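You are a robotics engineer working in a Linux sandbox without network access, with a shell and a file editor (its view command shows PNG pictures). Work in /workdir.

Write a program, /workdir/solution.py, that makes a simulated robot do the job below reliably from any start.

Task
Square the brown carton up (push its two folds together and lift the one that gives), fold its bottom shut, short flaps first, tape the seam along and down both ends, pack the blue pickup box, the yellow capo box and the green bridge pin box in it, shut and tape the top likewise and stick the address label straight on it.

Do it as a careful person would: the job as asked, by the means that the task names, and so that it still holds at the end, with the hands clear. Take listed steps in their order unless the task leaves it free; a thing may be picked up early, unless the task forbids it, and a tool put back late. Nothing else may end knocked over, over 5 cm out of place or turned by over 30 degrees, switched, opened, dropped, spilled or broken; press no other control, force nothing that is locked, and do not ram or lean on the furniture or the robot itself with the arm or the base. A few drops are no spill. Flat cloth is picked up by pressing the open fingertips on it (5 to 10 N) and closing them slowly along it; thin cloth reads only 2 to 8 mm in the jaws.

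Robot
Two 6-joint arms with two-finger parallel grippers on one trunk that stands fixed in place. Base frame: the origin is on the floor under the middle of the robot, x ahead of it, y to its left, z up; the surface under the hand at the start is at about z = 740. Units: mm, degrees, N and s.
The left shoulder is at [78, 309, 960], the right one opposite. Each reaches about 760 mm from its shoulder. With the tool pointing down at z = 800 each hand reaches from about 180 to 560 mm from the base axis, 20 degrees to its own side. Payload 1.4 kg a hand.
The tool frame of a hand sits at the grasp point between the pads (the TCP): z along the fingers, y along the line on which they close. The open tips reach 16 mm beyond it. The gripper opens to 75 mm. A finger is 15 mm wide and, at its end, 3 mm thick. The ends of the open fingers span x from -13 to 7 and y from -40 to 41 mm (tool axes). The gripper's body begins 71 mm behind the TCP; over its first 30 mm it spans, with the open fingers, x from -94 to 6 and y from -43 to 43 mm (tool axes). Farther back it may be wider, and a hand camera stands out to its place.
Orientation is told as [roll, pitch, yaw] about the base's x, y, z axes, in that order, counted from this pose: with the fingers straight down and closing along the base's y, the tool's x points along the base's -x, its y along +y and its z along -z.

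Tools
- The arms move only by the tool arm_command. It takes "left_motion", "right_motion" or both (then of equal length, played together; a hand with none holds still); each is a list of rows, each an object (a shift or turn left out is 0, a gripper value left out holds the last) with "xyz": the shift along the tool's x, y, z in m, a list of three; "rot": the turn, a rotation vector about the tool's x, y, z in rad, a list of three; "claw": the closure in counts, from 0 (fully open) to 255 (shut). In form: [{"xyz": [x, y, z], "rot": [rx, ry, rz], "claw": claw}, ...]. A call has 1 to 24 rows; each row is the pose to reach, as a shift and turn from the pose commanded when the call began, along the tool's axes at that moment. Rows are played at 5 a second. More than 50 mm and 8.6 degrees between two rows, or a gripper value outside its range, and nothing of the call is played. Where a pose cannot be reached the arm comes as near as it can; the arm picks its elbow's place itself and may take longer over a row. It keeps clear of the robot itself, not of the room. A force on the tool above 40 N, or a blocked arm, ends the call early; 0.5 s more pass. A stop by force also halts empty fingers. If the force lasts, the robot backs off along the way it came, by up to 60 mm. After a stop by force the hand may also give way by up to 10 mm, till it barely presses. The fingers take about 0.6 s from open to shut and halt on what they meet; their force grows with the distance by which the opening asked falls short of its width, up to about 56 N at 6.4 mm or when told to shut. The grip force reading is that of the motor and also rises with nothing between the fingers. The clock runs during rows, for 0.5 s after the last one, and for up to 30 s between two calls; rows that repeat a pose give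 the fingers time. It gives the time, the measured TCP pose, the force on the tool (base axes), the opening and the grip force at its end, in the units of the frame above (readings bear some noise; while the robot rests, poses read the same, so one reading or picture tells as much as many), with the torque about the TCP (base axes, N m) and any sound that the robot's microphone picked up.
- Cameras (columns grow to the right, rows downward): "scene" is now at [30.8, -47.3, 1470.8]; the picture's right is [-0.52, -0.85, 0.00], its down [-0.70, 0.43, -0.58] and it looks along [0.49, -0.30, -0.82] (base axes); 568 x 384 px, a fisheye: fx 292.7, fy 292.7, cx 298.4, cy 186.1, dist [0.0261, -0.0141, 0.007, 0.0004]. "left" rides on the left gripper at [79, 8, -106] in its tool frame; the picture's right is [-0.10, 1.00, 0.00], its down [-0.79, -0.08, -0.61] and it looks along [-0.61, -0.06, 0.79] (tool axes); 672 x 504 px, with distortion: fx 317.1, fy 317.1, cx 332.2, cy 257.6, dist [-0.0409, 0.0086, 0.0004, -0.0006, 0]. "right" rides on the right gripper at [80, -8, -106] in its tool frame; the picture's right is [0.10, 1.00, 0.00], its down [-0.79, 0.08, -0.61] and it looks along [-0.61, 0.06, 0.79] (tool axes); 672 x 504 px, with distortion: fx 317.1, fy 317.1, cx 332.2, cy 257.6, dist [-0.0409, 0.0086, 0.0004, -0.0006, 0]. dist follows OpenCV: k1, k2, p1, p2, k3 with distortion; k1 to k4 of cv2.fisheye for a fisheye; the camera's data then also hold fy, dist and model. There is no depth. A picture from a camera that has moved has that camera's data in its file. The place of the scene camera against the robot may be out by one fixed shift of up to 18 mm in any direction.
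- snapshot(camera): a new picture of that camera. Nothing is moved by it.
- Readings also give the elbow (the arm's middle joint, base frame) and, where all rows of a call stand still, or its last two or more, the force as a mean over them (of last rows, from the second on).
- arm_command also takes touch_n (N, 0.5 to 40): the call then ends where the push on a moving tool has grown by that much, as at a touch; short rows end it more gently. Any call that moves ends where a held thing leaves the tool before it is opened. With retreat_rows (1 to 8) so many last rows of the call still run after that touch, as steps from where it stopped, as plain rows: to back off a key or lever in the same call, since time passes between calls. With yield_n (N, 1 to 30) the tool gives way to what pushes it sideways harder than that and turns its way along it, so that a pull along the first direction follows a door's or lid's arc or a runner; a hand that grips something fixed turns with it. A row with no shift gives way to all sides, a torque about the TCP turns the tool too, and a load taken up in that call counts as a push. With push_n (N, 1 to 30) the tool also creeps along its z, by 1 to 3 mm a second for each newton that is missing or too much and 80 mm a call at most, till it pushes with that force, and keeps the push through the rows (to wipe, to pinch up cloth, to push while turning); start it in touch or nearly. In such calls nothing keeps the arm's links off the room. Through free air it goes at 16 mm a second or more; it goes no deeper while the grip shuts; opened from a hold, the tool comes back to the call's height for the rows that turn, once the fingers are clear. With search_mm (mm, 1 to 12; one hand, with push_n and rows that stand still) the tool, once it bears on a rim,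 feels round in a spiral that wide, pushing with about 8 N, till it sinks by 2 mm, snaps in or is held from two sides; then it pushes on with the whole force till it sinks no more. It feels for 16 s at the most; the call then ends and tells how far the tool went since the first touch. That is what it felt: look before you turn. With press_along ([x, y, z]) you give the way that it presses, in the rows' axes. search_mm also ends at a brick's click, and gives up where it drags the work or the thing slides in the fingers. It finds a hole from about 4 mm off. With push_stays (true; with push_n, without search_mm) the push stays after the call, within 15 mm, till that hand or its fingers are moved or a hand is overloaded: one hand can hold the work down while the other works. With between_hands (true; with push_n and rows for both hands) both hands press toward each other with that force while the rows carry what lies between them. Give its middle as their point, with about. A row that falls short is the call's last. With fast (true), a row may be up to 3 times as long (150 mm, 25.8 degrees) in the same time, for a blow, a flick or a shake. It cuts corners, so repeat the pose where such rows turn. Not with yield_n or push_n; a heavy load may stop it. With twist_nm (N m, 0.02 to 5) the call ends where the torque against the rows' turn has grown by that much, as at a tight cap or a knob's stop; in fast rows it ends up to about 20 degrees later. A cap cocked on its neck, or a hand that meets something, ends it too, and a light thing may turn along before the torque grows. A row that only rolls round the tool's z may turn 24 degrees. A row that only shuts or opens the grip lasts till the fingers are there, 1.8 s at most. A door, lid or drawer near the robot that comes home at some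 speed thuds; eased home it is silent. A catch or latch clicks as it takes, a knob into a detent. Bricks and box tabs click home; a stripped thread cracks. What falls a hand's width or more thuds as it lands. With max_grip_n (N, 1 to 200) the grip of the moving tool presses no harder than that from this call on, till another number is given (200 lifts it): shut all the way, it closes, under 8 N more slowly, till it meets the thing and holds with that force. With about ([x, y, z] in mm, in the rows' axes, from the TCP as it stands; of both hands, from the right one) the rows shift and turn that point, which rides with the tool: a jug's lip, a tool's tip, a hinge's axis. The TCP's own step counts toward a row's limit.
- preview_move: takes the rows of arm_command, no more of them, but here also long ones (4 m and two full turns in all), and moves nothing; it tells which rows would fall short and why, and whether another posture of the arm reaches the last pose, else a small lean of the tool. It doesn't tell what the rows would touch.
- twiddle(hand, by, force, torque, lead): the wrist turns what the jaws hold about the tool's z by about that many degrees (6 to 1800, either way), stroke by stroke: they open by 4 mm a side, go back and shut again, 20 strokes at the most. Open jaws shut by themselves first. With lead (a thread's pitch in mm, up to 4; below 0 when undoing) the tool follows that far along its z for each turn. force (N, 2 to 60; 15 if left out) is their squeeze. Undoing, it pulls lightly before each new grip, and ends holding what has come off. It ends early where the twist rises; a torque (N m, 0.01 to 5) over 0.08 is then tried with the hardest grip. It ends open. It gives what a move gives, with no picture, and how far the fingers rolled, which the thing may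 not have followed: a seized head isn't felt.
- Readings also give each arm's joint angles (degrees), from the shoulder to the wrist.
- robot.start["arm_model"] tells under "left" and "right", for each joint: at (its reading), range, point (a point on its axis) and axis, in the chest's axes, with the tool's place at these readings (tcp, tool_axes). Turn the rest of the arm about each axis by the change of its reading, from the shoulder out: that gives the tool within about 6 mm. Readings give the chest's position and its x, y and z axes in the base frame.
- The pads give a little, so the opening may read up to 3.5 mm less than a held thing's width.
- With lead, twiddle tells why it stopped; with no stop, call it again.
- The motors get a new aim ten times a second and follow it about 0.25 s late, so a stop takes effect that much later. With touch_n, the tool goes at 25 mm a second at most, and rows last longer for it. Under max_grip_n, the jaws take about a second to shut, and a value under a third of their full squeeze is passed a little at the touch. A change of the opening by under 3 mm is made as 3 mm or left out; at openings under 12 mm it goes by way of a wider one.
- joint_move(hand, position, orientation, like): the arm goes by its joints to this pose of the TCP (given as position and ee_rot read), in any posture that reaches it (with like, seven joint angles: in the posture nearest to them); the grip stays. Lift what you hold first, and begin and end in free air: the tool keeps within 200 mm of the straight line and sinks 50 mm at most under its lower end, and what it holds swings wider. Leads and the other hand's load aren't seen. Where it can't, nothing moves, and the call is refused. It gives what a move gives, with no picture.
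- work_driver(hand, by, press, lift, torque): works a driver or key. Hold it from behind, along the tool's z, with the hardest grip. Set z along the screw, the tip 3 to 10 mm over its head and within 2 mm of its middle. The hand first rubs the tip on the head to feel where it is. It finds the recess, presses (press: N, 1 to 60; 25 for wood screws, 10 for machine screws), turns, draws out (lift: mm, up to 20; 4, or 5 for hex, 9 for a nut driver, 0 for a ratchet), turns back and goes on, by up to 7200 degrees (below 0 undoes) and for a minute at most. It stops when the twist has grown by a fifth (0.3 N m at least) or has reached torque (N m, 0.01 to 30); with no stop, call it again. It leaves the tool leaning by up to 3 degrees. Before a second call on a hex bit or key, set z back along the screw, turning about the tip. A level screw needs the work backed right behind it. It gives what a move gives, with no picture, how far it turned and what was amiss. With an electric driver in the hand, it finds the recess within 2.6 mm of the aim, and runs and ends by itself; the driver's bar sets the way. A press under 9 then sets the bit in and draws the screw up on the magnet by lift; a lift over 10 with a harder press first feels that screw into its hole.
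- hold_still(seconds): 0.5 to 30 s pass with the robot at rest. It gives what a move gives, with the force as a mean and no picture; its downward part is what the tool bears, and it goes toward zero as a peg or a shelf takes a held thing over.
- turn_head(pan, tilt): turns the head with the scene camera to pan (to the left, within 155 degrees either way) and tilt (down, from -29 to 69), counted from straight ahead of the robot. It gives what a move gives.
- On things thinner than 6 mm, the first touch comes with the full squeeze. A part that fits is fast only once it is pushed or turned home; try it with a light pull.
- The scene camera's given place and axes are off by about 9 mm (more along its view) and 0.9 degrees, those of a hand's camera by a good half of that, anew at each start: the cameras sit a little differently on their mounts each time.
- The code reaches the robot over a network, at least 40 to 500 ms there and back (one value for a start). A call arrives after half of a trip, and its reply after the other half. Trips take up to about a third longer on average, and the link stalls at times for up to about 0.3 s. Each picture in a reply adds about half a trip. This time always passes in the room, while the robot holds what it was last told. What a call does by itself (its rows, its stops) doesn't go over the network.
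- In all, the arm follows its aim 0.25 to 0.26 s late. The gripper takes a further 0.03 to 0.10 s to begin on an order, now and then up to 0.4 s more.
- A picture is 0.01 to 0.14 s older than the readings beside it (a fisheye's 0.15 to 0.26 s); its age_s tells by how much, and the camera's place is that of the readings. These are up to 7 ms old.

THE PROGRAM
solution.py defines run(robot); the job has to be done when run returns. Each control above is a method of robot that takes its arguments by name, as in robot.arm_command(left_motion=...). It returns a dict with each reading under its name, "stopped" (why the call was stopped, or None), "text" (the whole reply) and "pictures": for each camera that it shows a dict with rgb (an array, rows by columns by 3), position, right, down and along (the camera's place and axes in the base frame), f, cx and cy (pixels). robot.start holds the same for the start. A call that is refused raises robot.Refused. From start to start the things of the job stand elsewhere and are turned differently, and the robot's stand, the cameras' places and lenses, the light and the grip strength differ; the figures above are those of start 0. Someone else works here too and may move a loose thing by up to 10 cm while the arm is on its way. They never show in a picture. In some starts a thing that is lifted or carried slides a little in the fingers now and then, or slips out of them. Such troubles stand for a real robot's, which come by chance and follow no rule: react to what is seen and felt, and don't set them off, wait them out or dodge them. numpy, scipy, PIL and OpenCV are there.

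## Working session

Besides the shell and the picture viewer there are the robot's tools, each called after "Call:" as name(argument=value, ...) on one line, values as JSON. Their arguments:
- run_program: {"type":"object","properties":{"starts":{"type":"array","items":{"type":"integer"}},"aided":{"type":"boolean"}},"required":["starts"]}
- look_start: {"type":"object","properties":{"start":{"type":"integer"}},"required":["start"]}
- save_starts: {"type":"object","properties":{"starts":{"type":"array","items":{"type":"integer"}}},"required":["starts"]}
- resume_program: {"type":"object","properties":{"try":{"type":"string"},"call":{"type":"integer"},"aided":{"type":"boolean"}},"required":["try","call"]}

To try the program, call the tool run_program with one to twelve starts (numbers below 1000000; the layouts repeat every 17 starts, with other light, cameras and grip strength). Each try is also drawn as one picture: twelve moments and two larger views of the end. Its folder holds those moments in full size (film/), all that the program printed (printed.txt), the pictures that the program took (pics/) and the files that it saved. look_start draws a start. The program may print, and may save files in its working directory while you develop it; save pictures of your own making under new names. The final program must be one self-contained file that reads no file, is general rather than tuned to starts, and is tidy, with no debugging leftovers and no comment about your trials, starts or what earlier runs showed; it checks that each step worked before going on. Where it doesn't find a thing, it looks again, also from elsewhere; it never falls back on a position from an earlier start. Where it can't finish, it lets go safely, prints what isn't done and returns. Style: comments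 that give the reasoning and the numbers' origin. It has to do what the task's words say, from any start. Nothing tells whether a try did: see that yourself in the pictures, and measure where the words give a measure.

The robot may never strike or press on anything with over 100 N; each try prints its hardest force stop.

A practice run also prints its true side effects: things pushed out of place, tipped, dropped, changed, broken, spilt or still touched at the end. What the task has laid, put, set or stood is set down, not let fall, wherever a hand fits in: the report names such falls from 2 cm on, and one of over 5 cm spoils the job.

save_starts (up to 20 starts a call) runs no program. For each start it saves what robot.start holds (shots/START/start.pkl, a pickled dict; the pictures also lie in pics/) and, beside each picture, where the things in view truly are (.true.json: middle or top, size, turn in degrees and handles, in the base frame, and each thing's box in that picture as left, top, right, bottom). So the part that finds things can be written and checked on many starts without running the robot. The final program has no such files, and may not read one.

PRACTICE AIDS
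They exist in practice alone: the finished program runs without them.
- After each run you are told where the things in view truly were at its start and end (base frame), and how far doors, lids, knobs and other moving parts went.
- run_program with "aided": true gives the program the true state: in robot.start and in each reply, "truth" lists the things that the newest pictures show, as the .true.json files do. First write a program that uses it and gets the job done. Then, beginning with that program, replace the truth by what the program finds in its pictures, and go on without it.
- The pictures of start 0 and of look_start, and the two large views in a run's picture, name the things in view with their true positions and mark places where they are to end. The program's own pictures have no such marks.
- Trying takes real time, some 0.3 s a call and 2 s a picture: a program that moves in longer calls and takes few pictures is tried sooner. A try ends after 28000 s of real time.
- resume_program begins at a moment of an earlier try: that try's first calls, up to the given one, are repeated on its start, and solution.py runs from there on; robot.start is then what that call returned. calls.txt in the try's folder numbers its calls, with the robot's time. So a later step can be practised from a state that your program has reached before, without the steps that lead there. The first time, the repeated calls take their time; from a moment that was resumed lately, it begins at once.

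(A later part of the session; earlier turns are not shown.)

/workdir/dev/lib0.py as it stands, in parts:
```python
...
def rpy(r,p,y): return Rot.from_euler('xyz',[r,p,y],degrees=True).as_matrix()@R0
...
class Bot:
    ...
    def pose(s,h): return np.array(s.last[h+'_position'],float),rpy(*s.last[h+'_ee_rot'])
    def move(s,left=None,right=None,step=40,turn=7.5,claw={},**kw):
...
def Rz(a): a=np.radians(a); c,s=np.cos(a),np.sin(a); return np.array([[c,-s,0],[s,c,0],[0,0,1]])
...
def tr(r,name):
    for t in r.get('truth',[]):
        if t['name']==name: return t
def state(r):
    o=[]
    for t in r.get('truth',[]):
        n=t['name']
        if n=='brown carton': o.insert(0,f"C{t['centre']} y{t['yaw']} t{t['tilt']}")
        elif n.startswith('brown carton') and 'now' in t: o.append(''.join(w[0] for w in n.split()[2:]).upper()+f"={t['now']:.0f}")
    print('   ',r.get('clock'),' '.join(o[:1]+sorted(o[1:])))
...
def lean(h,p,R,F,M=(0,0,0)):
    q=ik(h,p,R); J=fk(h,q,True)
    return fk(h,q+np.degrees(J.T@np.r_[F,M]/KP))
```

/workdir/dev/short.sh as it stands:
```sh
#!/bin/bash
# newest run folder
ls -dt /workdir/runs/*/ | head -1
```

```bash
cd /workdir; cat > dev/lg.sh <<'E'
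#!/bin/bash
D=$(/workdir/dev/short.sh); tail -n ${1:-40} $D/log.txt | cut -c1-${2:-150} | sed 's/[A-Z][BT]F=-\?0 //g'
E
chmod +x dev/lg.sh; dev/lg.sh 28
```

```text
    None C[386.0, -157.0, 742.0] y-86.0 t0 BW=178 LW=2
l cmd [377.3 -32.3 748. ] got [381.  -33.3 760.6] [0.7, -25.0, -85.8] F [-0.6, 1.9, 6.8] w 75.2 dq [-0.   1.4  0.7 -1.6 -0.6 -0.3]
r cmd [ 405.5 -436.3  748. ] got [ 406.9 -438.6  757. ] [21.1, -15.0, 4.0] F [-0.7, 0.1, 6.1] w 0.0 dq [-0.1  1.4  0.2 -0.9 -0.7 -0.4]
l cmd [377.3 -32.3 758.6] got [380.9 -33.1 761.7] [0.7, -25.0, -85.7] F [0.9, -1.0, 0.9] w 75.2 dq [ 0.1  0.2  0.4 -0.  -0.6 -0.3]
r cmd [ 405.5 -436.3  757. ] got [ 406.5 -438.1  758.1] [21.2, -14.9, 3.9] F [-0.5, -0.7, 1.0] w 0.0 dq [-0.1  0.3 -0.   0.2 -0.7 -0.4]
l cmd [384.8 -79.8 771.3] got [384.  -75.4 774.4] [2.3, -29.6, -88.7] F [-2.3, 1.1, -0.3] w 75.2 dq [ 0.1  0.7 -0.3 -1.2 -0.6  0.2]
r cmd [ 395.8 -402.7  760.1] got [ 399.3 -411.5  759.4] [25.2, -13.8, 3.2] F [-0.7, -0.4, 1.1] w 0.0 dq [ 0.4  0.   0.5  0.8 -1.1  0.5]
    12.0 C[384.0, -141.0, 742.0] y-87.0 t0 BW=178 LW=2
l cmd [ 389.5 -105.8  786.2] got [ 389.1 -100.8  786. ] [4.6, -35.0, -91.6] F [-1.0, 0.8, 1.0] w 75.2 dq [ 0.1  0.4 -0.3 -0.8 -0.6  0. ]
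r cmd [ 386.8 -381.9  763.7] got [ 389.7 -388.   763.2] [30.3, -11.7, 2.1] F [0.2, -0.4, 0.8] w 0.0 dq [ 0.3  0.3  0.1  0.9 -0.9  0.3]
    14.3 C[384.0, -116.0, 742.0] y-88.0 t0 BW=178 LW=2
l cmd [ 392.7 -130.9  803.4] got [ 391.2 -125.   798. ] [7.4, -40.1, -95.5] F [-1.5, 0.3, -0.4] w 75.2 dq [ 0.2 -0.1 -0.8 -0.3 -0.3  0. ]
r cmd [ 377.8 -362.   768.8] got [ 381.1 -367.5  770.9] [35.3, -9.2, 0.9] F [0.0, -0.1, -0.7] w 0.0 dq [ 0.4  0.5  0.4  0.3 -0.6  0.3]
    16.6 C[384.0, -102.0, 742.0] y-88.0 t0 BW=178 LW=2
l cmd [ 394.3 -155.1  822.5] got [ 395.1 -150.1  815.4] [11.7, -45.1, -100.5] F [1.7, -1.5, -1.5] w 75.2 dq [ 0.2 -0.4 -0.5  0.  -0.6  0. ]
r cmd [ 369.1 -343.1  775.3] got [ 371.8 -346.7  775.9] [39.7, -6.2, 0.0] F [-2.0, 0.5, -0.1] w 0.0 dq [ 0.   0.4  0.2  0.4 -0.8 -0. ]
    19.0 C[384.0, -102.0, 742.0] y-88.0 t0 BW=178 LW=2
l cmd [ 394.1 -178.   843.5] got [ 393.1 -170.9  830.6] [15.2, -48.9, -105.5] F [0.3, 0.0, -0.4] w 75.2 dq [ 0.2 -0.8 -0.3 -0.9 -0.7  0. ]
r cmd [ 360.7 -325.2  782.9] got [ 363.4 -329.7  783.7] [43.9, -3.6, -1.2] F [-0.2, 0.4, -0.5] w 0.0 dq [ 0.3  0.6  0.   0.7 -0.7  0. ]
    21.3 C[384.0, -102.0, 742.0] y-88.0 t0 BW=178 LW=2
l cmd [ 392.2 -199.5  866. ] got [ 391.4 -192.6  849.2] [21.1, -52.9, -112.6] F [-0.8, 1.3, -0.6] w 75.2 dq [ 0.1 -1.1 -0.4 -0.7 -0.8  0. ]
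r cmd [ 352.9 -308.3  791.7] got [ 353.7 -312.1  791.9] [48.2, -0.1, -1.9] F [-0.1, 0.1, -0.1] w 0.0 dq [ 0.2  0.4  0.   0.2 -0.8  0.1]
    23.6 C[384.0, -102.0, 742.0] y-88.0 t0 BW=178 LW=2
l cmd [ 388.6 -219.3  889.9] got [ 388.3 -212.5  871.5] [28.6, -56.3, -121.4] F [1.0, -1.5, 0.3] w 75.2 dq [ 0.1 -1.  -0.8 -0.6 -1.   0. ]
r cmd [ 345.7 -292.6  801.5] got [ 349.9 -297.2  801.7] [51.9, 2.4, -2.6] F [-0.2, -1.0, 0.4] w 0.0 dq [ 0.2  0.6  0.4  0.5 -0.7  0.2]
    25.9 C[384.0, -102.0, 742.0] y-88.0 t0 BW=178 LW=2
    None RW=2 BW=178 LW=2 RTF=-0
    None RW=2 BW=178 LW=2 RTF=-0
```

```bash
cd /workdir; cat dev/lib0.py > solution.py; cat >> solution.py <<'E'
def run(robot):
    b=Bot(robot)
    c=tr(robot.start,'brown carton'); y=c['yaw']; u=Rz(y)[:,0]; v=Rz(y)[:,1]; z=np.array([0,0,1.]); o=np.array(c['centre']); o[2]=740
    P=lambda a,bb,cc: o+a*u+bb*v+cc*z
    robot.turn_head(pan=-20,tilt=58)
    RL=Rz(y)@rpy(0,-25,0); RR=Rz(y+90)@rpy(22,-15,0)
    b.move(left=(P(-120,0,130),RL),right=(P(280,0,130),RR),claw={'right':255})
    r=robot.snapshot(camera='scene'); state(r)
    b.move(left=(P(-120,0,4),RL),right=(P(280,0,8),RR),step=15)
    pl=b.pose('left')[0]; zr=b.pose('right')[0][2]-740
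    b.move(left=lean('left',pl,RL,-z*10),right=(P(280,0,zr),RR),step=15)
    for F in (4,6,8,11,14,17,20,24,28):
        pr=b.pose('right')[0]; a=(pr-o)@u
        r=b.move(left=lean('left',pl,RL,u*F*.7-z*10),right=lean('right',P(a,0,zr+1),RR,-u*F),step=4); state(r)
        if tr(r,'brown carton left wall')['now']>5: break
    r=robot.snapshot(camera='left'); r=robot.snapshot(camera='right'); state(r)
    r=robot.snapshot(camera='scene'); state(r)
E
```

```text
(no output)
```

Call:
run_program(starts=[11], aided=true)

```text
start 11: the program ran to its end; ended at 27 s after 17 calls; force stops 1, the hardest at 40 N; side effects: order carton is still touched; order carton right is still touched; order carton left is still touched; picture: runs/010_start11/film.png
truly, at the start (base frame, mm): brown carton middle [386.0, -157.0, 742.0], turned -86.0 degrees; blue pickup box middle [261.0, 81.0, 758.0], turned 111.0 degrees; brown carton inside top [342.0, -160.0, 818.0], turned -86.0 degrees; yellow capo box middle [411.0, 72.0, 754.0], turned 136.0 degrees; green bridge pin box middle [453.0, 190.0, 753.0], turned 128.0 degrees; address label middle [584.0, 97.0, 815.0], turned -85.0 degrees; knurled brass nut middle [256.0, 400.0, 756.0], turned -90.0 degrees; chrome dome knob middle [310.0, 410.0, 749.0], turned -90.0 degrees; knurled brass nut middle [256.0, 350.0, 756.0], turned -90.0 degrees; new potentiometer middle [363.0, 417.0, 758.0], turned -90.0 degrees; chrome dome knob middle [310.0, 350.0, 749.0], turned -90.0 degrees; nut rail middle [256.0, 350.0, 747.0], turned -90.0 degrees; brown carton left bottom flap middle [299.0, -128.0, 748.0], turned to 0.0 degrees (shut 90.0, open 0.0); brown carton front bottom flap middle [298.0, -163.0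, 742.0], turned to 0.0 degrees (shut 90.0, open 0.0); new potentiometer middle [363.0, 349.0, 758.0], turned -90.0 degrees; knurled brass nut middle [256.0, 300.0, 756.0], turned -90.0 degrees
truly, at the end (base frame, mm): brown carton middle [387.0, -151.0, 743.0], turned -87.0 degrees; blue pickup box middle [261.0, 81.0, 758.0], turned 111.0 degrees; brown carton inside top [343.0, -154.0, 820.0], turned -87.0 degrees; yellow capo box middle [411.0, 72.0, 754.0], turned 136.0 degrees; green bridge pin box middle [453.0, 190.0, 753.0], turned 128.0 degrees; address label middle [584.0, 97.0, 815.0], turned -85.0 degrees; brown carton right wall middle [396.0, -337.0, 745.0], turned to 2.0 degrees (shut 90.0, open 0.0); brown carton left wall middle [386.0, -116.0, 750.0], turned to 2.0 degrees (shut 90.0, open 0.0); red tape gun middle [420.0, -524.0, 769.0], turned 2.0 degrees; brown carton back wall middle [395.0, -301.0, 752.0], turned to 178.0 degrees (shut 90.0, open 0.0); brown carton left top flap middle [471.0, -112.0, 750.0], turned to 0.0 degrees (shut 90.0, open 0.0); brown carton right bottom flap middle [311.0, -340.0, 745.0], turned to -0.0 degrees (shut 90.0, open 0.0); brown carton left bottom flap middle [301.0, -120.0, 750.0], turned to 0.0 degrees (shut 90.0, open 0.0); brown carton back top flap middle [483.0, -297.0, 752.0], turned to 0.0 degrees (shut 90.0, open 0.0); brown carton front top flap middle [476.0, -147.0, 743.0], turned to 0.0 degrees (shut 90.0, open 0.0); brown carton back bottom flap middle [306.0, -305.0, 752.0], turned to 0.0 degrees (shut 90.0, open 0.0)
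truly, parts that move: brown carton left bottom flap turns from 90 (shut) to 0 (open) degrees: 0 at the start, 0 to 0 on the way, 0 at the end; brown carton front bottom flap turns from 90 (shut) to 0 (open) degrees: 0 at the start, 0 to 0 on the way, 0 at the end; brown carton left wall turns from 90 (shut) to 0 (open) degrees: 2 at the start, 2 to 2 on the way, 2 at the end; brown carton back wall turns from 90 (shut) to 0 (open) degrees: 178 at the start, 178 to 178 on the way, 178 at the end; brown carton left top flap turns from 90 (shut) to 0 (open) degrees: 0 at the start, 0 to 0 on the way, 0 at the end; brown carton back top flap turns from 90 (shut) to 0 (open) degrees: 0 at the start, 0 to 0 on the way, 0 at the end; brown carton back bottom flap turns from 90 (shut) to 0 (open) degrees: 0 at the start, 0 to 0 on the way, 0 at the end; brown carton front top flap turns from 90 (shut) to 0 (open) degrees: 0 at the start, 0 to 0 on the way, 0 at the end
```

```bash
cd /workdir; dev/lg.sh 28
```

```text
r cmd [ 396.8 -414.8  761.7] got [ 400.3 -423.8  761.5] [25.1, -13.8, 3.3] F [-0.2, -1.4, 0.7] w 0.0 dq [ 0.4  0.2  0.4  1.  -1.2  0.5]
    11.4 C[388.0, -153.0, 742.0] y-87.0 t0 BW=178 LW=2
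l cmd [366.  -38.5 737.9] got [379.6 -39.6 760.1] [0.2, -24.8, -86.1] F [-1.3, 3.7, 7.1] w 74.8 dq [ 0.5  2.7  0.9 -1.3 -1.8 -0.3]
r cmd [ 391.3 -391.4  763.4] got [ 404.5 -421.2  759.8] [23.7, -15.3, 3.1] F [0.0, -5.8, 0.6] w 0.0 dq [ 1.8  0.   1.2  3.8 -3.2  1.4]
    13.5 C[388.0, -153.0, 743.0] y-87.0 t0 BW=178 LW=2
l cmd [368.3 -47.8 741.6] got [379.6 -39.7 760.2] [0.2, -24.9, -86.2] F [-2.1, 4.6, 8.4] w 74.8 dq [ 0.7  2.5  0.6 -2.6 -2.7 -0.2]
r cmd [ 386.6 -379.   765.4] got [ 404.  -420.4  759.6] [23.3, -15.4, 3.4] F [0.8, -8.2, 0.6] w 0.0 dq [ 2.4  0.4  1.2  5.4 -5.   2. ]
    15.1 C[387.0, -153.0, 743.0] y-87.0 t0 BW=178 LW=2
l cmd [371.6 -61.6 747.7] got [379.8 -40.2 760.4] [0.3, -25.0, -86.3] F [-2.1, 6.4, 9.2] w 74.8 dq [ 1.1  2.3  0.1 -4.7 -4.  -0.2]
r cmd [ 379.8 -363.4  769.1] got [ 403.5 -419.2  759.9] [23.3, -15.2, 3.2] F [1.1, -12.6, -1.6] w 0.0 dq [ 3.   0.7  1.6  7.4 -7.4  2.6]
    16.8 C[387.0, -153.0, 743.0] y-87.0 t0 BW=178 LW=2
l cmd [374.5 -75.3 754.5] got [380.  -41.  760.7] [0.4, -25.1, -86.4] F [-2.5, 8.3, 9.8] w 74.8 dq [ 1.6  2.1 -0.3 -6.8 -5.2 -0.2]
r cmd [ 373.1 -347.9  773.5] got [ 403.  -418.2  760. ] [23.2, -15.1, 3.1] F [-0.2, -14.2, -1.4] w 0.0 dq [ 3.8  1.   1.9  9.6 -9.9  3.1]
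    18.5 C[387.0, -153.0, 743.0] y-87.0 t0 BW=178 LW=2
l cmd [377.  -88.8 761.8] got [380.1 -41.5 761. ] [0.5, -25.2, -86.4] F [-1.7, 10.9, 8.6] w 74.8 dq [ 2.   1.9 -0.7 -8.8 -6.5 -0.2]
r cmd [ 366.5 -333.2  778.7] got [ 402.5 -416.8  759.7] [23.3, -15.1, 3.1] F [0.3, -17.2, -0.3] w 0.0 dq [  4.5   1.1   2.3  11.6 -12.2   3.9]
    20.2 C[387.0, -153.0, 743.0] y-87.0 t0 BW=178 LW=2
l cmd [ 379.1 -102.2  769.8] got [380.3 -42.2 761.5] [0.5, -25.3, -86.5] F [-0.3, 10.9, 11.4] w 74.8 dq [  2.4   1.7  -1.1 -10.8  -7.8  -0.3]
r cmd [ 360.1 -318.9  784.5] got [ 402.2 -415.8  760.4] [23.5, -15.0, 3.0] F [0.0, -18.1, -0.1] w 0.0 dq [  5.4   1.3   3.   13.2 -14.5   4.6]
    21.9 C[387.0, -153.0, 743.0] y-87.0 t0 BW=178 LW=2
l cmd [ 381.2 -119.6  781.2] got [380.2 -42.3 761.5] [0.6, -25.2, -86.5] F [-1.7, 16.4, 8.8] w 74.8 dq [  3.    1.3  -1.6 -13.8  -9.6  -0.3]
r cmd [ 352.1 -301.4  793.1] got [ 401.7 -413.5  760.1] [23.7, -14.8, 2.8] F [0.8, -21.4, -1.5] w 0.0 dq [  6.2   1.6   3.4  15.9 -17.6   5.2]
    24.0 C[387.0, -152.0, 743.0] y-87.0 t0 BW=178 LW=2
l cmd [ 382.6 -136.6  793.6] got [380.7 -42.7 761.9] [0.8, -25.3, -86.6] F [-2.2, 17.1, 12.0] w 74.8 dq [  3.6   1.1  -2.2 -16.5 -11.3  -0.2]
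r cmd [ 344.6 -284.   802.5] got [ 400.  -410.8  760.3] [23.9, -14.6, 2.6] F [1.3, -27.5, -1.1] w 0.0 dq [  7.4   1.9   3.8  18.4 -20.7   6.1]
    25.9 C[387.0, -152.0, 743.0] y-87.0 t0 BW=178 LW=2
    None C[387.0, -152.0, 743.0] y-87.0 t0 BW=178 LW=2 RW=2
    None C[387.0, -152.0, 743.0] y-87.0 t0 BW=178 LW=2 RW=2
```

```bash
cd /workdir; cat dev/lib0.py > solution.py; cat >> solution.py <<'E'
def run(robot):
    b=Bot(robot)
    c=tr(robot.start,'brown carton'); y=c['yaw']; u=Rz(y)[:,0]; v=Rz(y)[:,1]; z=np.array([0,0,1.]); o=np.array(c['centre']); o[2]=740
    P=lambda a,bb,cc: o+a*u+bb*v+cc*z
    robot.turn_head(pan=-20,tilt=58)
    RL=Rz(y)@rpy(0,-25,0); RR=Rz(y+90)@rpy(22,-15,0)
    b.move(left=(P(-120,0,130),RL),right=(P(280,0,130),RR),claw={'right':255})
    r=robot.snapshot(camera='scene'); state(r)
    b.move(left=(P(-120,0,4),RL),right=(P(280,0,8),RR),step=15)
    pl=b.pose('left')[0]; zr=b.pose('right')[0][2]-740
    b.move(left=lean('left',pl,RL,-z*10),right=(P(280,0,zr),RR),step=15)
    for F,dz in ((4,0),(6,0),(8,0),(8,20),(8,40),(10,40),(12,40),(14,40),(16,40),(18,40),(20,40),(23,40),(26,40)):
        pr=b.pose('right')[0]; a=(pr-o)@u
        r=b.move(left=lean('left',pl,RL,u*F*.7-z*10),right=lean('right',P(a,0,zr+1+dz),RR,-u*F+z*F*dz/370),step=4); state(r)
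        if tr(r,'brown carton left wall')['now']>8: break
    r=robot.snapshot(camera='left'); r=robot.snapshot(camera='right'); state(r)
    r=robot.snapshot(camera='scene'); state(r)
E
```

```text
(no output)
```

Call:
run_program(starts=[11], aided=true)

```text
start 11: the program ran to its end; ended at 28 s after 19 calls; force stops 1, the hardest at 40 N; side effects: order carton right is still touched; order carton back is still touched; order carton left is still touched; picture: runs/011_start11/film.png
truly, at the start (base frame, mm): brown carton middle [386.0, -157.0, 742.0], turned -86.0 degrees; blue pickup box middle [261.0, 81.0, 758.0], turned 111.0 degrees; brown carton inside top [342.0, -160.0, 818.0], turned -86.0 degrees; yellow capo box middle [411.0, 72.0, 754.0], turned 136.0 degrees; green bridge pin box middle [453.0, 190.0, 753.0], turned 128.0 degrees; address label middle [584.0, 97.0, 815.0], turned -85.0 degrees; knurled brass nut middle [256.0, 400.0, 756.0], turned -90.0 degrees; chrome dome knob middle [310.0, 410.0, 749.0], turned -90.0 degrees; knurled brass nut middle [256.0, 350.0, 756.0], turned -90.0 degrees; new potentiometer middle [363.0, 417.0, 758.0], turned -90.0 degrees; chrome dome knob middle [310.0, 350.0, 749.0], turned -90.0 degrees; nut rail middle [256.0, 350.0, 747.0], turned -90.0 degrees; brown carton left bottom flap middle [299.0, -128.0, 748.0], turned to 0.0 degrees (shut 90.0, open 0.0); brown carton front bottom flap middle [298.0, -163.0, 742.0], turned to 0.0 degrees (shut 90.0, open 0.0); new potentiometer middle [363.0, 349.0, 758.0], turned -90.0 degrees; knurled brass nut middle [256.0, 300.0, 756.0], turned -90.0 degrees
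truly, at the end (base frame, mm): brown carton middle [389.0, -153.0, 743.0], turned -87.0 degrees; blue pickup box middle [261.0, 81.0, 758.0], turned 111.0 degrees; brown carton inside top [344.0, -156.0, 819.0], turned -87.0 degrees; yellow capo box middle [411.0, 72.0, 754.0], turned 136.0 degrees; green bridge pin box middle [453.0, 190.0, 753.0], turned 128.0 degrees; address label middle [584.0, 97.0, 815.0], turned -85.0 degrees; brown carton left wall middle [387.0, -114.0, 769.0], turned to 17.2 degrees (shut 90.0, open 0.0); brown carton right wall middle [398.0, -335.0, 764.0], turned to 17.2 degrees (shut 90.0, open 0.0); brown carton back wall middle [396.0, -296.0, 790.0], turned to 162.8 degrees (shut 90.0, open 0.0); brown carton left top flap middle [472.0, -110.0, 769.0], turned to 0.0 degrees (shut 90.0, open 0.0); red tape gun middle [420.0, -524.0, 769.0], turned 2.0 degrees; brown carton right bottom flap middle [313.0, -339.0, 763.0], turned to -0.0 degrees (shut 90.0, open 0.0); brown carton left bottom flap middle [302.0, -118.0, 768.0], turned to 0.0 degrees (shut 90.0, open 0.0); brown carton back bottom flap middle [307.0, -301.0, 790.0], turned to 0.0 degrees (shut 90.0, open 0.0); brown carton back top flap middle [484.0, -292.0, 790.0], turned to 0.0 degrees (shut 90.0, open 0.0); brown carton front top flap middle [478.0, -149.0, 743.0], turned to 0.0 degrees (shut 90.0, open 0.0)
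truly, parts that move: brown carton left bottom flap turns from 90 (shut) to 0 (open) degrees: 0 at the start, 0 to 0 on the way, 0 at the end; brown carton front bottom flap turns from 90 (shut) to 0 (open) degrees: 0 at the start, 0 to 0.4 on the way, 0.4 at the end; brown carton left wall turns from 90 (shut) to 0 (open) degrees: 2 at the start, 2 to 17.2 on the way, 17.2 at the end; brown carton back wall turns from 90 (shut) to 0 (open) degrees: 178 at the start, 162.8 to 178 on the way, 162.8 at the end; brown carton left top flap turns from 90 (shut) to 0 (open) degrees: 0 at the start, 0 to 0 on the way, 0 at the end; brown carton back top flap turns from 90 (shut) to 0 (open) degrees: 0 at the start, 0 to 0 on the way, 0 at the end; brown carton back bottom flap turns from 90 (shut) to 0 (open) degrees: 0 at the start, 0 to 0 on the way, 0 at the end; brown carton front top flap turns from 90 (shut) to 0 (open) degrees: 0 at the start, 0 to 0 on the way, 0 at the end
```

```bash
cd /workdir; dev/lg.sh 32 | grep -v "^l "
```

```text
r cmd [ 391.5 -393.8  764.3] got [ 399.4 -422.3  760.9] [24.4, -14.1, 3.1] F [-0.2, -6.2, 4.3] w 0.0 dq [ 1.9 -0.2  1.4  2.3 -3.2  1.6]
    13.3 C[389.0, -153.0, 743.0] y-87.0 t0 BW=178 LW=2
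r cmd [ 386.7 -379.7  766.3] got [ 399.2 -421.3  760.8] [23.8, -14.0, 3.0] F [0.2, -8.7, 3.6] w 0.0 dq [ 2.6  0.1  1.6  3.9 -5.3  2. ]
    14.9 C[389.0, -153.0, 743.0] y-87.0 t0 BW=178 LW=2
r cmd [ 387.9 -379.   787.5] got [ 399.4 -420.9  771.6] [23.1, -14.0, 3.4] F [0.5, -8.1, -0.7] w 0.0 dq [ 2.4 -1.1  1.1  5.8 -6.   2.1]
    16.9 C[389.0, -153.0, 745.0] y-87.0 t1 BW=178 LW=2
r cmd [ 389.  -378.8  808.8] got [ 399.2 -419.4  794.8] [23.2, -14.0, 3.5] F [-0.3, -8.2, -1.0] w 0.0 dq [ 2.3 -0.6  0.7  5.4 -6.1  2.2]
    18.8 C[389.0, -152.0, 752.0] y-87.0 t5 BW=178 LW=2
r cmd [ 385.  -367.5  811.7] got [ 399.6 -418.5  798.1] [23.1, -14.2, 3.3] F [0.0, -10.3, 0.2] w 0.0 dq [ 2.8 -0.1  1.1  6.6 -7.7  2.5]
    20.3 C[389.0, -153.0, 753.0] y-87.0 t5 BW=178 LW=2
r cmd [ 381.1 -357.   814.9] got [ 399.6 -417.6  798.2] [23.1, -14.2, 3.3] F [0.5, -12.3, 0.4] w 0.0 dq [ 3.3 -0.1  1.4  7.8 -9.3  3. ]
    21.7 C[389.0, -152.0, 753.0] y-87.0 t5 BW=178 LW=2
r cmd [ 377.2 -346.8  818.5] got [ 399.4 -416.6  798.7] [23.3, -14.1, 3.2] F [-0.2, -13.5, 0.0] w 0.0 dq [  3.9  -0.1   1.7   9.1 -10.9   3.4]
    23.0 C[389.0, -152.0, 753.0] y-87.0 t5 BW=178 LW=2
r cmd [ 373.4 -336.8  822.3] got [ 399.  -415.6  799.5] [23.2, -14.2, 3.2] F [-1.2, -15.6, 1.1] w 0.0 dq [  4.3   0.2   1.7  10.6 -12.5   3.9]
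    24.3 C[389.0, -152.0, 753.0] y-87.0 t5 BW=178 LW=2
r cmd [ 369.6 -327.   826.5] got [ 399.3 -414.8  800.3] [23.3, -14.1, 3.0] F [-1.3, -16.7, 0.2] w 0.0 dq [  4.9   0.3   2.3  11.6 -14.1   4.3]
    25.6 C[389.0, -152.0, 754.0] y-87.0 t6 BW=178 LW=2
r cmd [ 366.  -317.7  830.9] got [ 398.  -411.1  801.9] [23.6, -13.6, 3.0] F [0.7, -18.9, 2.0] w 0.0 dq [  5.    0.5   2.6  12.3 -15.7   4.5]
    27.0 C[389.0, -153.0, 743.0] y-87.0 t0 BW=163 LW=17
    None C[389.0, -153.0, 743.0] y-87.0 t0 BW=163 LW=17 RW=17
    None C[389.0, -153.0, 743.0] y-87.0 t0 BW=163 LW=17 RW=17
```

```bash
cd /workdir; D=$(dev/short.sh); grep -n STOP $D/log.txt; head -9 $D/log.txt | cut -c1-140; cat $D/calls.txt | tr '\n' ';'; cat dev/lib0.py > solution.py; cat >> solution.py <<'E'
def run(robot):
    b=Bot(robot)
    c=tr(robot.start,'brown carton'); y=c['yaw']; u=Rz(y)[:,0]; v=Rz(y)[:,1]; z=np.array([0,0,1.]); o=np.array(c['centre']); o[2]=740
    P=lambda a,bb,cc: o+a*u+bb*v+cc*z
    RL=Rz(-86)@rpy(0,-25,0); RR=Rz(-86+90)@rpy(22,-15,0)
    pl=b.pose('left')[0]
    b.cmd['left']=lean('left',pl,RL,u*14-z*10); b.cmd['right']=(np.array([366,-317.7,830.9]),lean('right',np.array([399.3,-414.8,798]),RR,-u*20+z*2.2)[1])
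    def arc(a,F):
        d=u*np.cos(np.radians(a))+z*np.sin(np.radians(a)); n=u*np.sin(np.radians(a))-z*np.cos(np.radians(a))
        return lean('right',P(110,0,3)+d*148+n*4+z*12,RR,-u*F)
    for a,F in ((25,8),(35,5),(50,3),(70,2),(90,2)):
        r=b.move(left=lean('left',pl,RL,u*F*.7-z*8),right=arc(a,F),step=8); state(r)
    r=robot.snapshot(camera='scene'); state(r)
    for a in (75,60,45):
        r=b.move(right=arc(a,0),step=8); state(r)
    r=robot.hold_still(seconds=3); state(r)
    r=robot.snapshot(camera='scene'); state(r)
E
```

```text
4:STOP stopped in row 9 (right hand): the force on the tool passed its limit at 40 N (the readings are from after the stop); the commanded pose is now the measured one
l cmd [377.6 -37.3 870. ] got [380.1 -35.8 874.6] [0.6, -24.9, -85.7] F [-1.8, 1.8, 0.1] w 75.2 dq [ 0.1  0.4  0.4 -0.5 -0.7 -0.3]
r cmd [ 405.5 -436.3  870. ] got [ 404.7 -435.4  871.5] [21.0, -15.2, 4.3] F [-0.1, 0.1, -0.5] w 0.0 dq [-0.3  1.1 -1.2  0.9 -0.6 -0.3]
    None C[386.0, -157.0, 742.0] y-86.0 t0 BBF=0 BTF=0 BW=178 FBF=0 FTF=0 LBF=0 LTF=0 LW=2
STOP stopped in row 9 (right hand): the force on the tool passed its limit at 40 N (the readings are from after the stop); the commanded pos
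l cmd [381.5 -37.8 761.7] got [381.5 -37.8 761.7] [0.8, -25.2, -85.7] F [0.5, -0.7, 0.5] w 75.2 dq [ 0. -0. -0.  0.  0. -0.]
r cmd [ 405.8 -434.8  759.6] got [ 405.8 -434.8  759.6] [22.0, -15.0, 3.9] F [-0.6, 1.1, 0.6] w 0.0 dq [ 0.  -0.1  0.1 -0.2 -0.   0.1]
l cmd [358.  -10.7 728.6] got [380.6 -36.2 759.4] [0.0, -24.6, -85.5] F [-2.2, 1.6, 8.1] w 74.8 dq [ 0.   3.1  1.5  3.   0.6 -0.4]
r cmd [ 405.5 -436.3  759.6] got [ 405.4 -436.5  759.6] [22.0, -15.1, 4.1] F [-0.4, -0.4, 0.0] w 0.0 dq [ 0.   0.1 -0.1  0.1 -0.   0.1]
l cmd [363.4 -29.3 734.6] got [379.3 -38.7 759.6] [0.2, -24.7, -86.2] F [-1.1, 3.3, 9.3] w 74.8 dq [ 0.2  2.8  0.9  0.2 -1.  -0.2]
1 1.5 s turn_head;2 4.8 s arm_command;3 5.1 s snapshot;4 8.0 s arm_command;5 9.5 s arm_command;6 11.4 s arm_command;7 13.3 s arm_command;8 14.9 s arm_command;9 16.9 s arm_command;10 18.8 s arm_command;11 20.3 s arm_command;12 21.7 s arm_command;13 23.0 s arm_command;14 24.3 s arm_command;15 25.6 s arm_command;16 27.0 s arm_command;17 27.2 s snapshot;18 27.5 s snapshot;19 27.9 s snapshot;
```

Call:
resume_program(try="011_start11", call=16, aided=true)

```text
start 11: the program ran to its end; ended at 46 s after 11 calls; force stops 1, the hardest at 40 N; side effects: order carton right is still touched; order carton back is still touched; order carton left is still touched; picture: runs/012_start11/film.png
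truly, at the start (base frame, mm): brown carton middle [386.0, -157.0, 742.0], turned -86.0 degrees; blue pickup box middle [261.0, 81.0, 758.0], turned 111.0 degrees; brown carton inside top [342.0, -160.0, 818.0], turned -86.0 degrees; yellow capo box middle [411.0, 72.0, 754.0], turned 136.0 degrees; green bridge pin box middle [453.0, 190.0, 753.0], turned 128.0 degrees; address label middle [584.0, 97.0, 815.0], turned -85.0 degrees; knurled brass nut middle [256.0, 400.0, 756.0], turned -90.0 degrees; chrome dome knob middle [310.0, 410.0, 749.0], turned -90.0 degrees; knurled brass nut middle [256.0, 350.0, 756.0], turned -90.0 degrees; new potentiometer middle [363.0, 417.0, 758.0], turned -90.0 degrees; chrome dome knob middle [310.0, 350.0, 749.0], turned -90.0 degrees; nut rail middle [256.0, 350.0, 747.0], turned -90.0 degrees; brown carton left bottom flap middle [299.0, -128.0, 748.0], turned to 0.0 degrees (shut 90.0, open 0.0); brown carton front bottom flap middle [298.0, -163.0, 742.0], turned to 0.0 degrees (shut 90.0, open 0.0); new potentiometer middle [363.0, 349.0, 758.0], turned -90.0 degrees; knurled brass nut middle [256.0, 300.0, 756.0], turned -90.0 degrees
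truly, at the end (base frame, mm): brown carton middle [394.0, -148.0, 742.0], turned -87.0 degrees; blue pickup box middle [261.0, 81.0, 758.0], turned 111.0 degrees; brown carton inside top [350.0, -150.0, 818.0], turned -87.0 degrees; yellow capo box middle [411.0, 72.0, 754.0], turned 136.0 degrees; green bridge pin box middle [453.0, 190.0, 753.0], turned 128.0 degrees; address label middle [584.0, 97.0, 815.0], turned -85.0 degrees; brown carton left wall middle [392.0, -94.0, 793.0], turned to 40.1 degrees (shut 90.0, open 0.0); brown carton right wall middle [403.0, -316.0, 791.0], turned to 40.1 degrees (shut 90.0, open 0.0); brown carton left top flap middle [476.0, -90.0, 793.0], turned to 0.0 degrees (shut 90.0, open 0.0); brown carton left bottom flap middle [307.0, -98.0, 793.0], turned to 0.1 degrees (shut 90.0, open 0.0); brown carton back wall middle [400.0, -262.0, 842.0], turned to 139.9 degrees (shut 90.0, open 0.0); brown carton right bottom flap middle [318.0, -320.0, 790.0], turned to -0.0 degrees (shut 90.0, open 0.0); brown carton back bottom flap middle [311.0, -267.0, 842.0], turned to 0.0 degrees (shut 90.0, open 0.0); brown carton back top flap middle [489.0, -258.0, 842.0], turned to 0.0 degrees (shut 90.0, open 0.0); brown carton front top flap middle [483.0, -143.0, 742.0], turned to 0.2 degrees (shut 90.0, open 0.0); brown carton front bottom flap middle [306.0, -152.0, 742.0], turned to 0.4 degrees (shut 90.0, open 0.0)
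truly, parts that move: brown carton left bottom flap turns from 90 (shut) to 0 (open) degrees: 0 at the start, 0 to 0.1 on the way, 0.1 at the end; brown carton front bottom flap turns from 90 (shut) to 0 (open) degrees: 0 at the start, 0 to 0.4 on the way, 0.4 at the end; brown carton left wall turns from 90 (shut) to 0 (open) degrees: 2 at the start, 2 to 61.2 on the way, 40.1 at the end; brown carton back wall turns from 90 (shut) to 0 (open) degrees: 178 at the start, 118.9 to 178 on the way, 139.9 at the end; brown carton left top flap turns from 90 (shut) to 0 (open) degrees: 0 at the start, 0 to 0 on the way, 0 at the end; brown carton back top flap turns from 90 (shut) to 0 (open) degrees: 0 at the start, 0 to 0 on the way, 0 at the end; brown carton back bottom flap turns from 90 (shut) to 0 (open) degrees: 0 at the start, 0 to 0 on the way, 0 at the end; brown carton front top flap turns from 90 (shut) to 0 (open) degrees: 0 at the start, 0 to 0.2 on the way, 0.2 at the end
```

```bash
cd /workdir; dev/lg.sh 32 | grep -v "^l "; D=$(dev/short.sh); ls $D $D/pics; cat $D/calls.txt | tr '\n' ';'
```

```text
r cmd [ 386.8 -359.   820.3] got [ 399.7 -411.7  807.6] [20.0, -13.8, 4.3] F [0.2, -11.0, 0.4] w 0.0 dq [ 2.9 -1.   2.1  4.7 -8.8  2.8]
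    29.1 C[389.0, -153.0, 743.0] y-87.0 t0 BW=161 LW=19
r cmd [ 392.4 -361.9  840.2] got [ 402.  -402.8  829.8] [18.1, -14.5, 5.2] F [-0.6, -7.3, 0.6] w 0.0 dq [ 1.9 -0.7  1.1  4.1 -7.7  2.3]
    30.6 C[390.0, -154.0, 743.0] y-87.0 t0 BW=152 LW=28
r cmd [ 395.1 -347.   867.9] got [ 404.1 -382.   861.4] [17.5, -15.5, 5.4] F [1.1, -6.5, 1.8] w 0.0 dq [ 1.9 -0.5  1.   2.9 -6.2  2.5]
    32.2 C[391.0, -155.0, 743.0] y-86.0 t1 BW=137 LW=43
r cmd [ 394.9 -308.5  894.2] got [ 403.6 -344.8  890.8] [15.9, -15.8, 4.9] F [-0.2, -8.7, 5.1] w 0.0 dq [ 2.1 -0.2  1.1  1.8 -6.9  2.4]
    34.1 C[391.0, -156.0, 743.0] y-86.0 t1 BW=119 LW=61
r cmd [ 392.8 -258.8  904.7] got [ 416.9 -329.   894.5] [7.8, -18.1, 4.7] F [3.2, -16.1, 0.8] w 0.0 dq [  4.2  -0.8   1.2   4.8 -14.1   3.9]
    36.2 C[394.0, -150.0, 742.0] y-87.0 t0 BW=119 LW=61
    None C[394.0, -150.0, 742.0] y-87.0 t0 BW=119 LW=61 RBF=-0
r cmd [ 397.  -305.   896.9] got [ 404.3 -335.6  892.7] [12.7, -16.2, 5.3] F [-1.2, -5.5, 0.6] w 0.0 dq [ 0.9  0.6 -0.2  2.8 -8.2  1.2]
    38.4 C[395.0, -149.0, 742.0] y-87.0 t0 BW=119 LW=61 RBF=-0
r cmd [ 398.8 -340.2  881.2] got [ 406.  -355.6  880.5] [17.3, -16.5, 5.1] F [-0.4, -1.7, 2.2] w 0.0 dq [ 0.3  0.5  0.1  2.2 -3.6  0.8]
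    40.2 C[395.0, -148.0, 742.0] y-87.0 t0 BW=127 LW=53 RBF=-0
r cmd [ 400.4 -370.2  856.8] got [ 403.7 -381.5  856.1] [18.0, -15.6, 5.1] F [-1.2, -0.6, 0.5] w 0.0 dq [-0.   0.6 -0.2  1.6 -3.3  0.4]
    41.9 C[394.0, -148.0, 742.0] y-87.0 t0 BW=140 LW=40 RBF=-0
    45.6 C[394.0, -148.0, 742.0] y-87.0 t0 BW=140 LW=40 RBF=-0
    None C[394.0, -148.0, 742.0] y-87.0 t0 BW=140 LW=40 RBF=-0
/workdir/runs/012_start11/:
calls.txt
film
film.png
log.txt
pics
printed.txt
solution.py

/workdir/runs/012_start11//pics:
029_scene.json
029_scene.png
035_scene.json
035_scene.png
1 1.5 s turn_head;2 4.8 s arm_command;3 5.1 s snapshot;4 8.0 s arm_command;5 9.5 s arm_command;6 11.4 s arm_command;7 13.3 s arm_command;8 14.9 s arm_command;9 16.9 s arm_command;10 18.8 s arm_command;11 20.3 s arm_command;12 21.7 s arm_command;13 23.0 s arm_command;14 24.3 s arm_command;15 25.6 s arm_command;16 27.0 s arm_command;17 29.1 s arm_command;18 30.6 s arm_command;19 32.2 s arm_command;20 34.1 s arm_command;21 36.2 s arm_command;22 36.4 s snapshot;23 38.4 s arm_command;24 40.2 s arm_command;25 41.9 s arm_command;26 45.6 s hold_still;27 45.8 s snapshot;
```

```bash
cd /workdir; cat dev/lib0.py > solution.py; cat >> solution.py <<'E'
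def run(robot):
    b=Bot(robot)
    c=tr(robot.start,'brown carton'); y=c['yaw']; u=Rz(y)[:,0]; v=Rz(y)[:,1]; z=np.array([0,0,1.]); o=np.array(c['centre']); o[2]=740
    P=lambda a,bb,cc: o+a*u+bb*v+cc*z
    robot.turn_head(pan=-20,tilt=58)
    RL=Rz(y+90)@rpy(-50,-15,0); RR=Rz(y+90)@rpy(22,-15,0)
    b.move(left=(P(-130,0,130),RL),right=(P(280,0,130),RR),claw={'right':255,'left':255})
    b.move(left=(P(-130,0,35),RL),right=(P(280,0,35),RR),step=25)
    b.move(left=(P(-130,0,4),RL),right=(P(280,0,8),RR),step=5)
    r=robot.snapshot(camera='scene'); state(r)
    pl=b.pose('left')[0]; zr=b.pose('right')[0][2]-740
    b.move(left=lean('left',pl,RL,-z*10),right=(P(280,0,zr),RR),step=15)
    for F,dz in ((4,0),(6,0),(8,0),(12,0),(14,20),(14,40),(17,40),(20,40),(23,45),(26,50)):
        pr=b.pose('right')[0]; a=(pr-o)@u
        r=b.move(left=lean('left',pl,RL,u*F*.7-z*10),right=lean('right',P(a,0,zr+1+dz),RR,-u*F+z*F*dz/370),step=5); state(r)
        if tr(r,'brown carton left wall')['now']>8: break
    c=tr(r,'brown carton'); o=np.array(c['centre']); o[2]=740
    def arc(a,F):
        d=u*np.cos(np.radians(a))+z*np.sin(np.radians(a)); n=u*np.sin(np.radians(a))-z*np.cos(np.radians(a))
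        return lean('right',P(110,0,3)+d*148+n*4+z*12*(1-a/90),RR,-u*F)
    for a,F in ((25,9),(35,7),(50,5),(70,4),(90,3)):
        r=b.move(left=lean('left',pl,RL,u*F*.7-z*8),right=arc(a,F),step=8); state(r)
    r=robot.snapshot(camera='scene'); state(r)
    for a in (80,70,60,50,80,100,110,120):
        r=b.move(right=arc(a,0 if a<90 else 3),step=8); state(r)
    r=robot.snapshot(camera='scene'); state(r)
    r=robot.hold_still(seconds=3); state(r)
    for a in (105,90,75,60):
        r=b.move(right=arc(a,0),step=8); state(r)
    r=robot.hold_still(seconds=10); state(r)
    r=robot.snapshot(camera='scene'); state(r)
E
```

```text
(no output)
```

Call:
run_program(starts=[11], aided=true)

```text
start 11: the program ran to its end; ended at 79 s after 38 calls; force stops 0; side effects: none; picture: runs/013_start11/film.png
truly, at the start (base frame, mm): brown carton middle [386.0, -157.0, 742.0], turned -86.0 degrees; blue pickup box middle [261.0, 81.0, 758.0], turned 111.0 degrees; brown carton inside top [342.0, -160.0, 818.0], turned -86.0 degrees; yellow capo box middle [411.0, 72.0, 754.0], turned 136.0 degrees; green bridge pin box middle [453.0, 190.0, 753.0], turned 128.0 degrees; address label middle [584.0, 97.0, 815.0], turned -85.0 degrees; knurled brass nut middle [256.0, 400.0, 756.0], turned -90.0 degrees; chrome dome knob middle [310.0, 410.0, 749.0], turned -90.0 degrees; knurled brass nut middle [256.0, 350.0, 756.0], turned -90.0 degrees; new potentiometer middle [363.0, 417.0, 758.0], turned -90.0 degrees; chrome dome knob middle [310.0, 350.0, 749.0], turned -90.0 degrees; nut rail middle [256.0, 350.0, 747.0], turned -90.0 degrees; brown carton left bottom flap middle [299.0, -128.0, 748.0], turned to 0.0 degrees (shut 90.0, open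 0.0); brown carton front bottom flap middle [298.0, -163.0, 742.0], turned to 0.0 degrees (shut 90.0, open 0.0); new potentiometer middle [363.0, 349.0, 758.0], turned -90.0 degrees; knurled brass nut middle [256.0, 300.0, 756.0], turned -90.0 degrees
truly, at the end (base frame, mm): brown carton middle [403.0, -142.0, 742.0], turned -80.0 degrees; blue pickup box middle [261.0, 81.0, 758.0], turned 111.0 degrees; brown carton inside top [359.0, -149.0, 818.0], turned -80.0 degrees; yellow capo box middle [411.0, 72.0, 754.0], turned 136.0 degrees; green bridge pin box middle [453.0, 190.0, 753.0], turned 128.0 degrees; address label middle [584.0, 97.0, 815.0], turned -85.0 degrees; brown carton left wall middle [397.0, -107.0, 748.0], turned to 2.0 degrees (shut 90.0, open 0.0); brown carton back wall middle [428.0, -290.0, 751.0], turned to 178.0 degrees (shut 90.0, open 0.0); brown carton back bottom flap middle [340.0, -305.0, 751.0], turned to -0.5 degrees (shut 90.0, open 0.0); brown carton left top flap middle [481.0, -93.0, 748.0], turned to 0.1 degrees (shut 90.0, open 0.0); brown carton left bottom flap middle [314.0, -121.0, 749.0], turned to -1.2 degrees (shut 90.0, open 0.0); brown carton front top flap middle [491.0, -127.0, 742.0], turned to 0.0 degrees (shut 90.0, open 0.0); brown carton front bottom flap middle [315.0, -157.0, 743.0], turned to 1.2 degrees (shut 90.0, open 0.0); brown carton back top flap middle [515.0, -275.0, 752.0], turned to -1.1 degrees (shut 90.0, open 0.0); red tape gun middle [420.0, -524.0, 769.0], turned 2.0 degrees; label feeder middle [610.0, 99.0, 777.0], turned -85.0 degrees
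truly, parts that move: brown carton left bottom flap turns from 90 (shut) to 0 (open) degrees: 0 at the start, -1.3 to 0 on the way, -1.2 at the end; brown carton front bottom flap turns from 90 (shut) to 0 (open) degrees: 0 at the start, 0 to 1.4 on the way, 1.2 at the end; brown carton left wall turns from 90 (shut) to 0 (open) degrees: 2 at the start, 2 to 2.1 on the way, 2 at the end; brown carton back wall turns from 90 (shut) to 0 (open) degrees: 178 at the start, 177.9 to 178 on the way, 178 at the end; brown carton left top flap turns from 90 (shut) to 0 (open) degrees: 0 at the start, 0 to 0.1 on the way, 0.1 at the end; brown carton back top flap turns from 90 (shut) to 0 (open) degrees: 0 at the start, -1.8 to 0 on the way, -1.1 at the end; brown carton back bottom flap turns from 90 (shut) to 0 (open) degrees: 0 at the start, -0.5 to 0 on the way, -0.5 at the end; brown carton front top flap turns from 90 (shut) to 0 (open) degrees: 0 at the start, 0 to 0.2 on the way, 0 at the end
```

```bash
cd /workdir; dev/lg.sh 80 100 | grep -v "^l " | sed 's/\] \[.*\] F/] F/; s/w 0.0.*//' | paste - - | cut -c1-140
```

```text
r cmd [ 405.5 -436.3  748. ] got [ 408.2 -438.3  757.2] F [-0.5, -1.1, 4.1] 	    None C[386.0, -157.0, 742.0] y-86.0 t0 BW=178 LW=2
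r cmd [ 405.5 -436.3  757.2] got [ 407.6 -438.1  758.1] F [0.1, 0.1, 0.7] 	r cmd [ 396.8 -416.1  760.2] got [ 400.1 -422.3  762.2] F [-1.2, 
    12.2 C[385.0, -152.0, 742.0] y-86.0 t0 BW=178 LW=2	r cmd [ 391.1 -390.   761.9] got [ 397.3 -412.5  757.9] F [1.1, -6.2, 1.3] 
    14.3 C[385.0, -143.0, 743.0] y-86.0 t1 BW=178 LW=2	r cmd [ 385.9 -370.5  763.9] got [ 397.9 -410.3  758.1] F [-0.5, -10.6, 1.8] w 0.
    16.0 C[385.0, -143.0, 743.0] y-86.0 t1 BW=178 LW=2	r cmd [ 376.7 -349.1  769. ] got [ 398.3 -407.1  758.2] F [0.6, -12.3, 0.3] 
    17.7 C[387.0, -141.0, 743.0] y-86.0 t1 BW=178 LW=2	r cmd [ 374.2 -337.2  793.8] got [ 402.6 -403.6  774.7] F [0.7, -12.7, -1.7] w 0.
    19.7 C[390.0, -139.0, 747.0] y-85.0 t2 BW=178 LW=2	r cmd [ 376.  -334.6  815.8] got [ 402.7 -401.7  798.1] F [0.1, -13.2, 0.0] 
    21.4 C[390.0, -138.0, 754.0] y-85.0 t6 BW=178 LW=2	r cmd [ 370.2 -319.6  821.5] got [ 403.4 -398.9  800.3] F [1.2, -16.2, 0.0] 
    22.9 C[391.0, -137.0, 755.0] y-86.0 t6 BW=178 LW=2	r cmd [ 364.5 -304.5  827.8] got [ 402.  -395.5  802.3] F [1.6, -18.7, 1.5] 
    24.4 C[393.0, -134.0, 755.0] y-86.0 t6 BW=178 LW=2	r cmd [ 359.7 -289.4  840.3] got [ 403.  -392.3  810.2] F [1.7, -21.7, 2.3] 
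    26.2 C[396.0, -133.0, 758.0] y-87.0 t8 BW=178 LW=2	r cmd [ 355.4 -275.3  853.5] got [ 403.3 -388.3  817.8] F [1.6, -24.3, 2.5] 
    27.8 C[398.0, -131.0, 760.0] y-87.0 t9 BW=178 LW=2	r cmd [ 397.8 -333.   817.9] got [ 419.7 -390.4  814.3] F [-0.9, -11.6, 1.8] w 0.
    30.5 C[403.0, -130.0, 759.0] y-85.0 t8 BW=178 LW=2	r cmd [ 401.6 -330.9  837.3] got [ 426.7 -386.5  830.3] F [1.6, -12.0, 0.0] 
    31.8 C[403.0, -129.0, 763.0] y-83.0 t11 BW=178 LW=2	r cmd [ 404.3 -316.   862.9] got [ 433.  -377.1  859. ] F [0.2, -12.9, 2.9] 
    33.4 C[405.0, -127.0, 772.0] y-82.0 t15 BW=178 LW=2	r cmd [ 403.9 -278.   886.7] got [ 444.4 -356.2  891.1] F [3.1, -16.4, 4.7] 
    35.4 C[407.0, -119.0, 781.0] y-79.0 t20 BW=178 LW=2	r cmd [ 402.7 -232.6  893.8] got [ 483.7 -327.4  926.2] F [5.4, -18.1, 8.4] 
    37.3 C[421.0, -112.0, 791.0] y-71.0 t26 BW=178 LW=2	    None C[421.0, -112.0, 791.0] y-71.0 t26 BW=178 LW=2
r cmd [ 407.7 -270.3  889.4] got [ 462.3 -342.8  912.4] F [2.8, -13.6, 6.0] 	    39.3 C[413.0, -115.0, 788.0] y-75.0 t24 BW=178 LW=2
r cmd [ 409.5 -295.   883.4] got [ 445.3 -356.1  894.2] F [1.3, -9.4, 3.2] 	    40.9 C[407.0, -118.0, 782.0] y-79.0 t21 BW=178 LW=2
r cmd [ 411.1 -318.   873.2] got [ 436.4 -365.8  878.4] F [-0.3, -8.2, 1.8] 	    42.4 C[403.0, -121.0, 777.0] y-80.0 t18 BW=178 LW=2
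r cmd [ 412.5 -338.7  859.1] got [ 431.9 -376.2  862.6] F [-0.6, -6.2, 0.9] 	    43.9 C[399.0, -126.0, 773.0] y-81.0 t16 BW=178 LW=2
r cmd [ 407.7 -270.3  889.4] got [ 458.8 -350.2  903.8] F [3.5, -16.3, 5.3] 	    46.6 C[409.0, -121.0, 785.0] y-75.0 t22 BW=178 LW=2
STOP stopped in row 8 (right hand): the arm was blocked; the commanded pose is now the measured one	r cmd [ 521.7 -312.7  953.3] got [ 521.7
    49.5 C[410.0, -137.0, 744.0] y-75.0 t2 BTF=-2 BW=178 FBF=1 LBF=-1 LW=2	r cmd [ 400.2 -182.1  884.2] got [ 388.2 -177.9  891.6] F [-1.3, 
    55.0 C[403.0, -142.0, 742.0] y-80.0 t0 BTF=-1 BW=178 FBF=1 LBF=-1 LW=2	r cmd [ 399.1 -158.3  873. ] got [ 384.4 -150.6  884.1] F [0.6, 0
    56.5 C[403.0, -142.0, 742.0] y-80.0 t0 BTF=-1 BW=178 FBF=1 LBF=-1 LW=2	    None C[403.0, -142.0, 742.0] y-80.0 t0 BTF=-1 BW=178 FBF=1 LB
    60.6 C[403.0, -142.0, 742.0] y-80.0 t0 BTF=-1 BW=178 FBF=1 LBF=-1 LW=2	r cmd [ 403.3 -206.4  885. ] got [ 384.5 -195.3  882.4] F [-0.9, 
    62.7 C[403.0, -142.0, 742.0] y-80.0 t0 BTF=-1 BW=178 FBF=1 LBF=-1 LW=2	r cmd [ 406.  -244.7  891. ] got [ 390.2 -238.4  890.2] F [-1.2, 
    64.5 C[403.0, -142.0, 742.0] y-80.0 t0 BTF=-1 BW=178 FBF=1 LBF=-1 LW=2	r cmd [ 408.6 -282.8  886.9] got [ 392.4 -275.3  887.2] F [-0.4, 
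    66.2 C[403.0, -142.0, 742.0] y-80.0 t0 BTF=-1 BW=178 FBF=1 LBF=-1 LW=2	r cmd [ 411.1 -318.   873.2] got [ 394.8 -309.2  870.5] F [-1.4, 
    67.9 C[403.0, -142.0, 742.0] y-80.0 t0 BTF=-1 BW=178 FBF=1 LBF=-1 LW=2	    78.7 C[403.0, -142.0, 742.0] y-80.0 t0 BTF=-1 BW=178 FBF=1 LB
    None C[403.0, -142.0, 742.0] y-80.0 t0 BTF=-1 BW=178 FBF=1 LBF=-1 LW=2	
```

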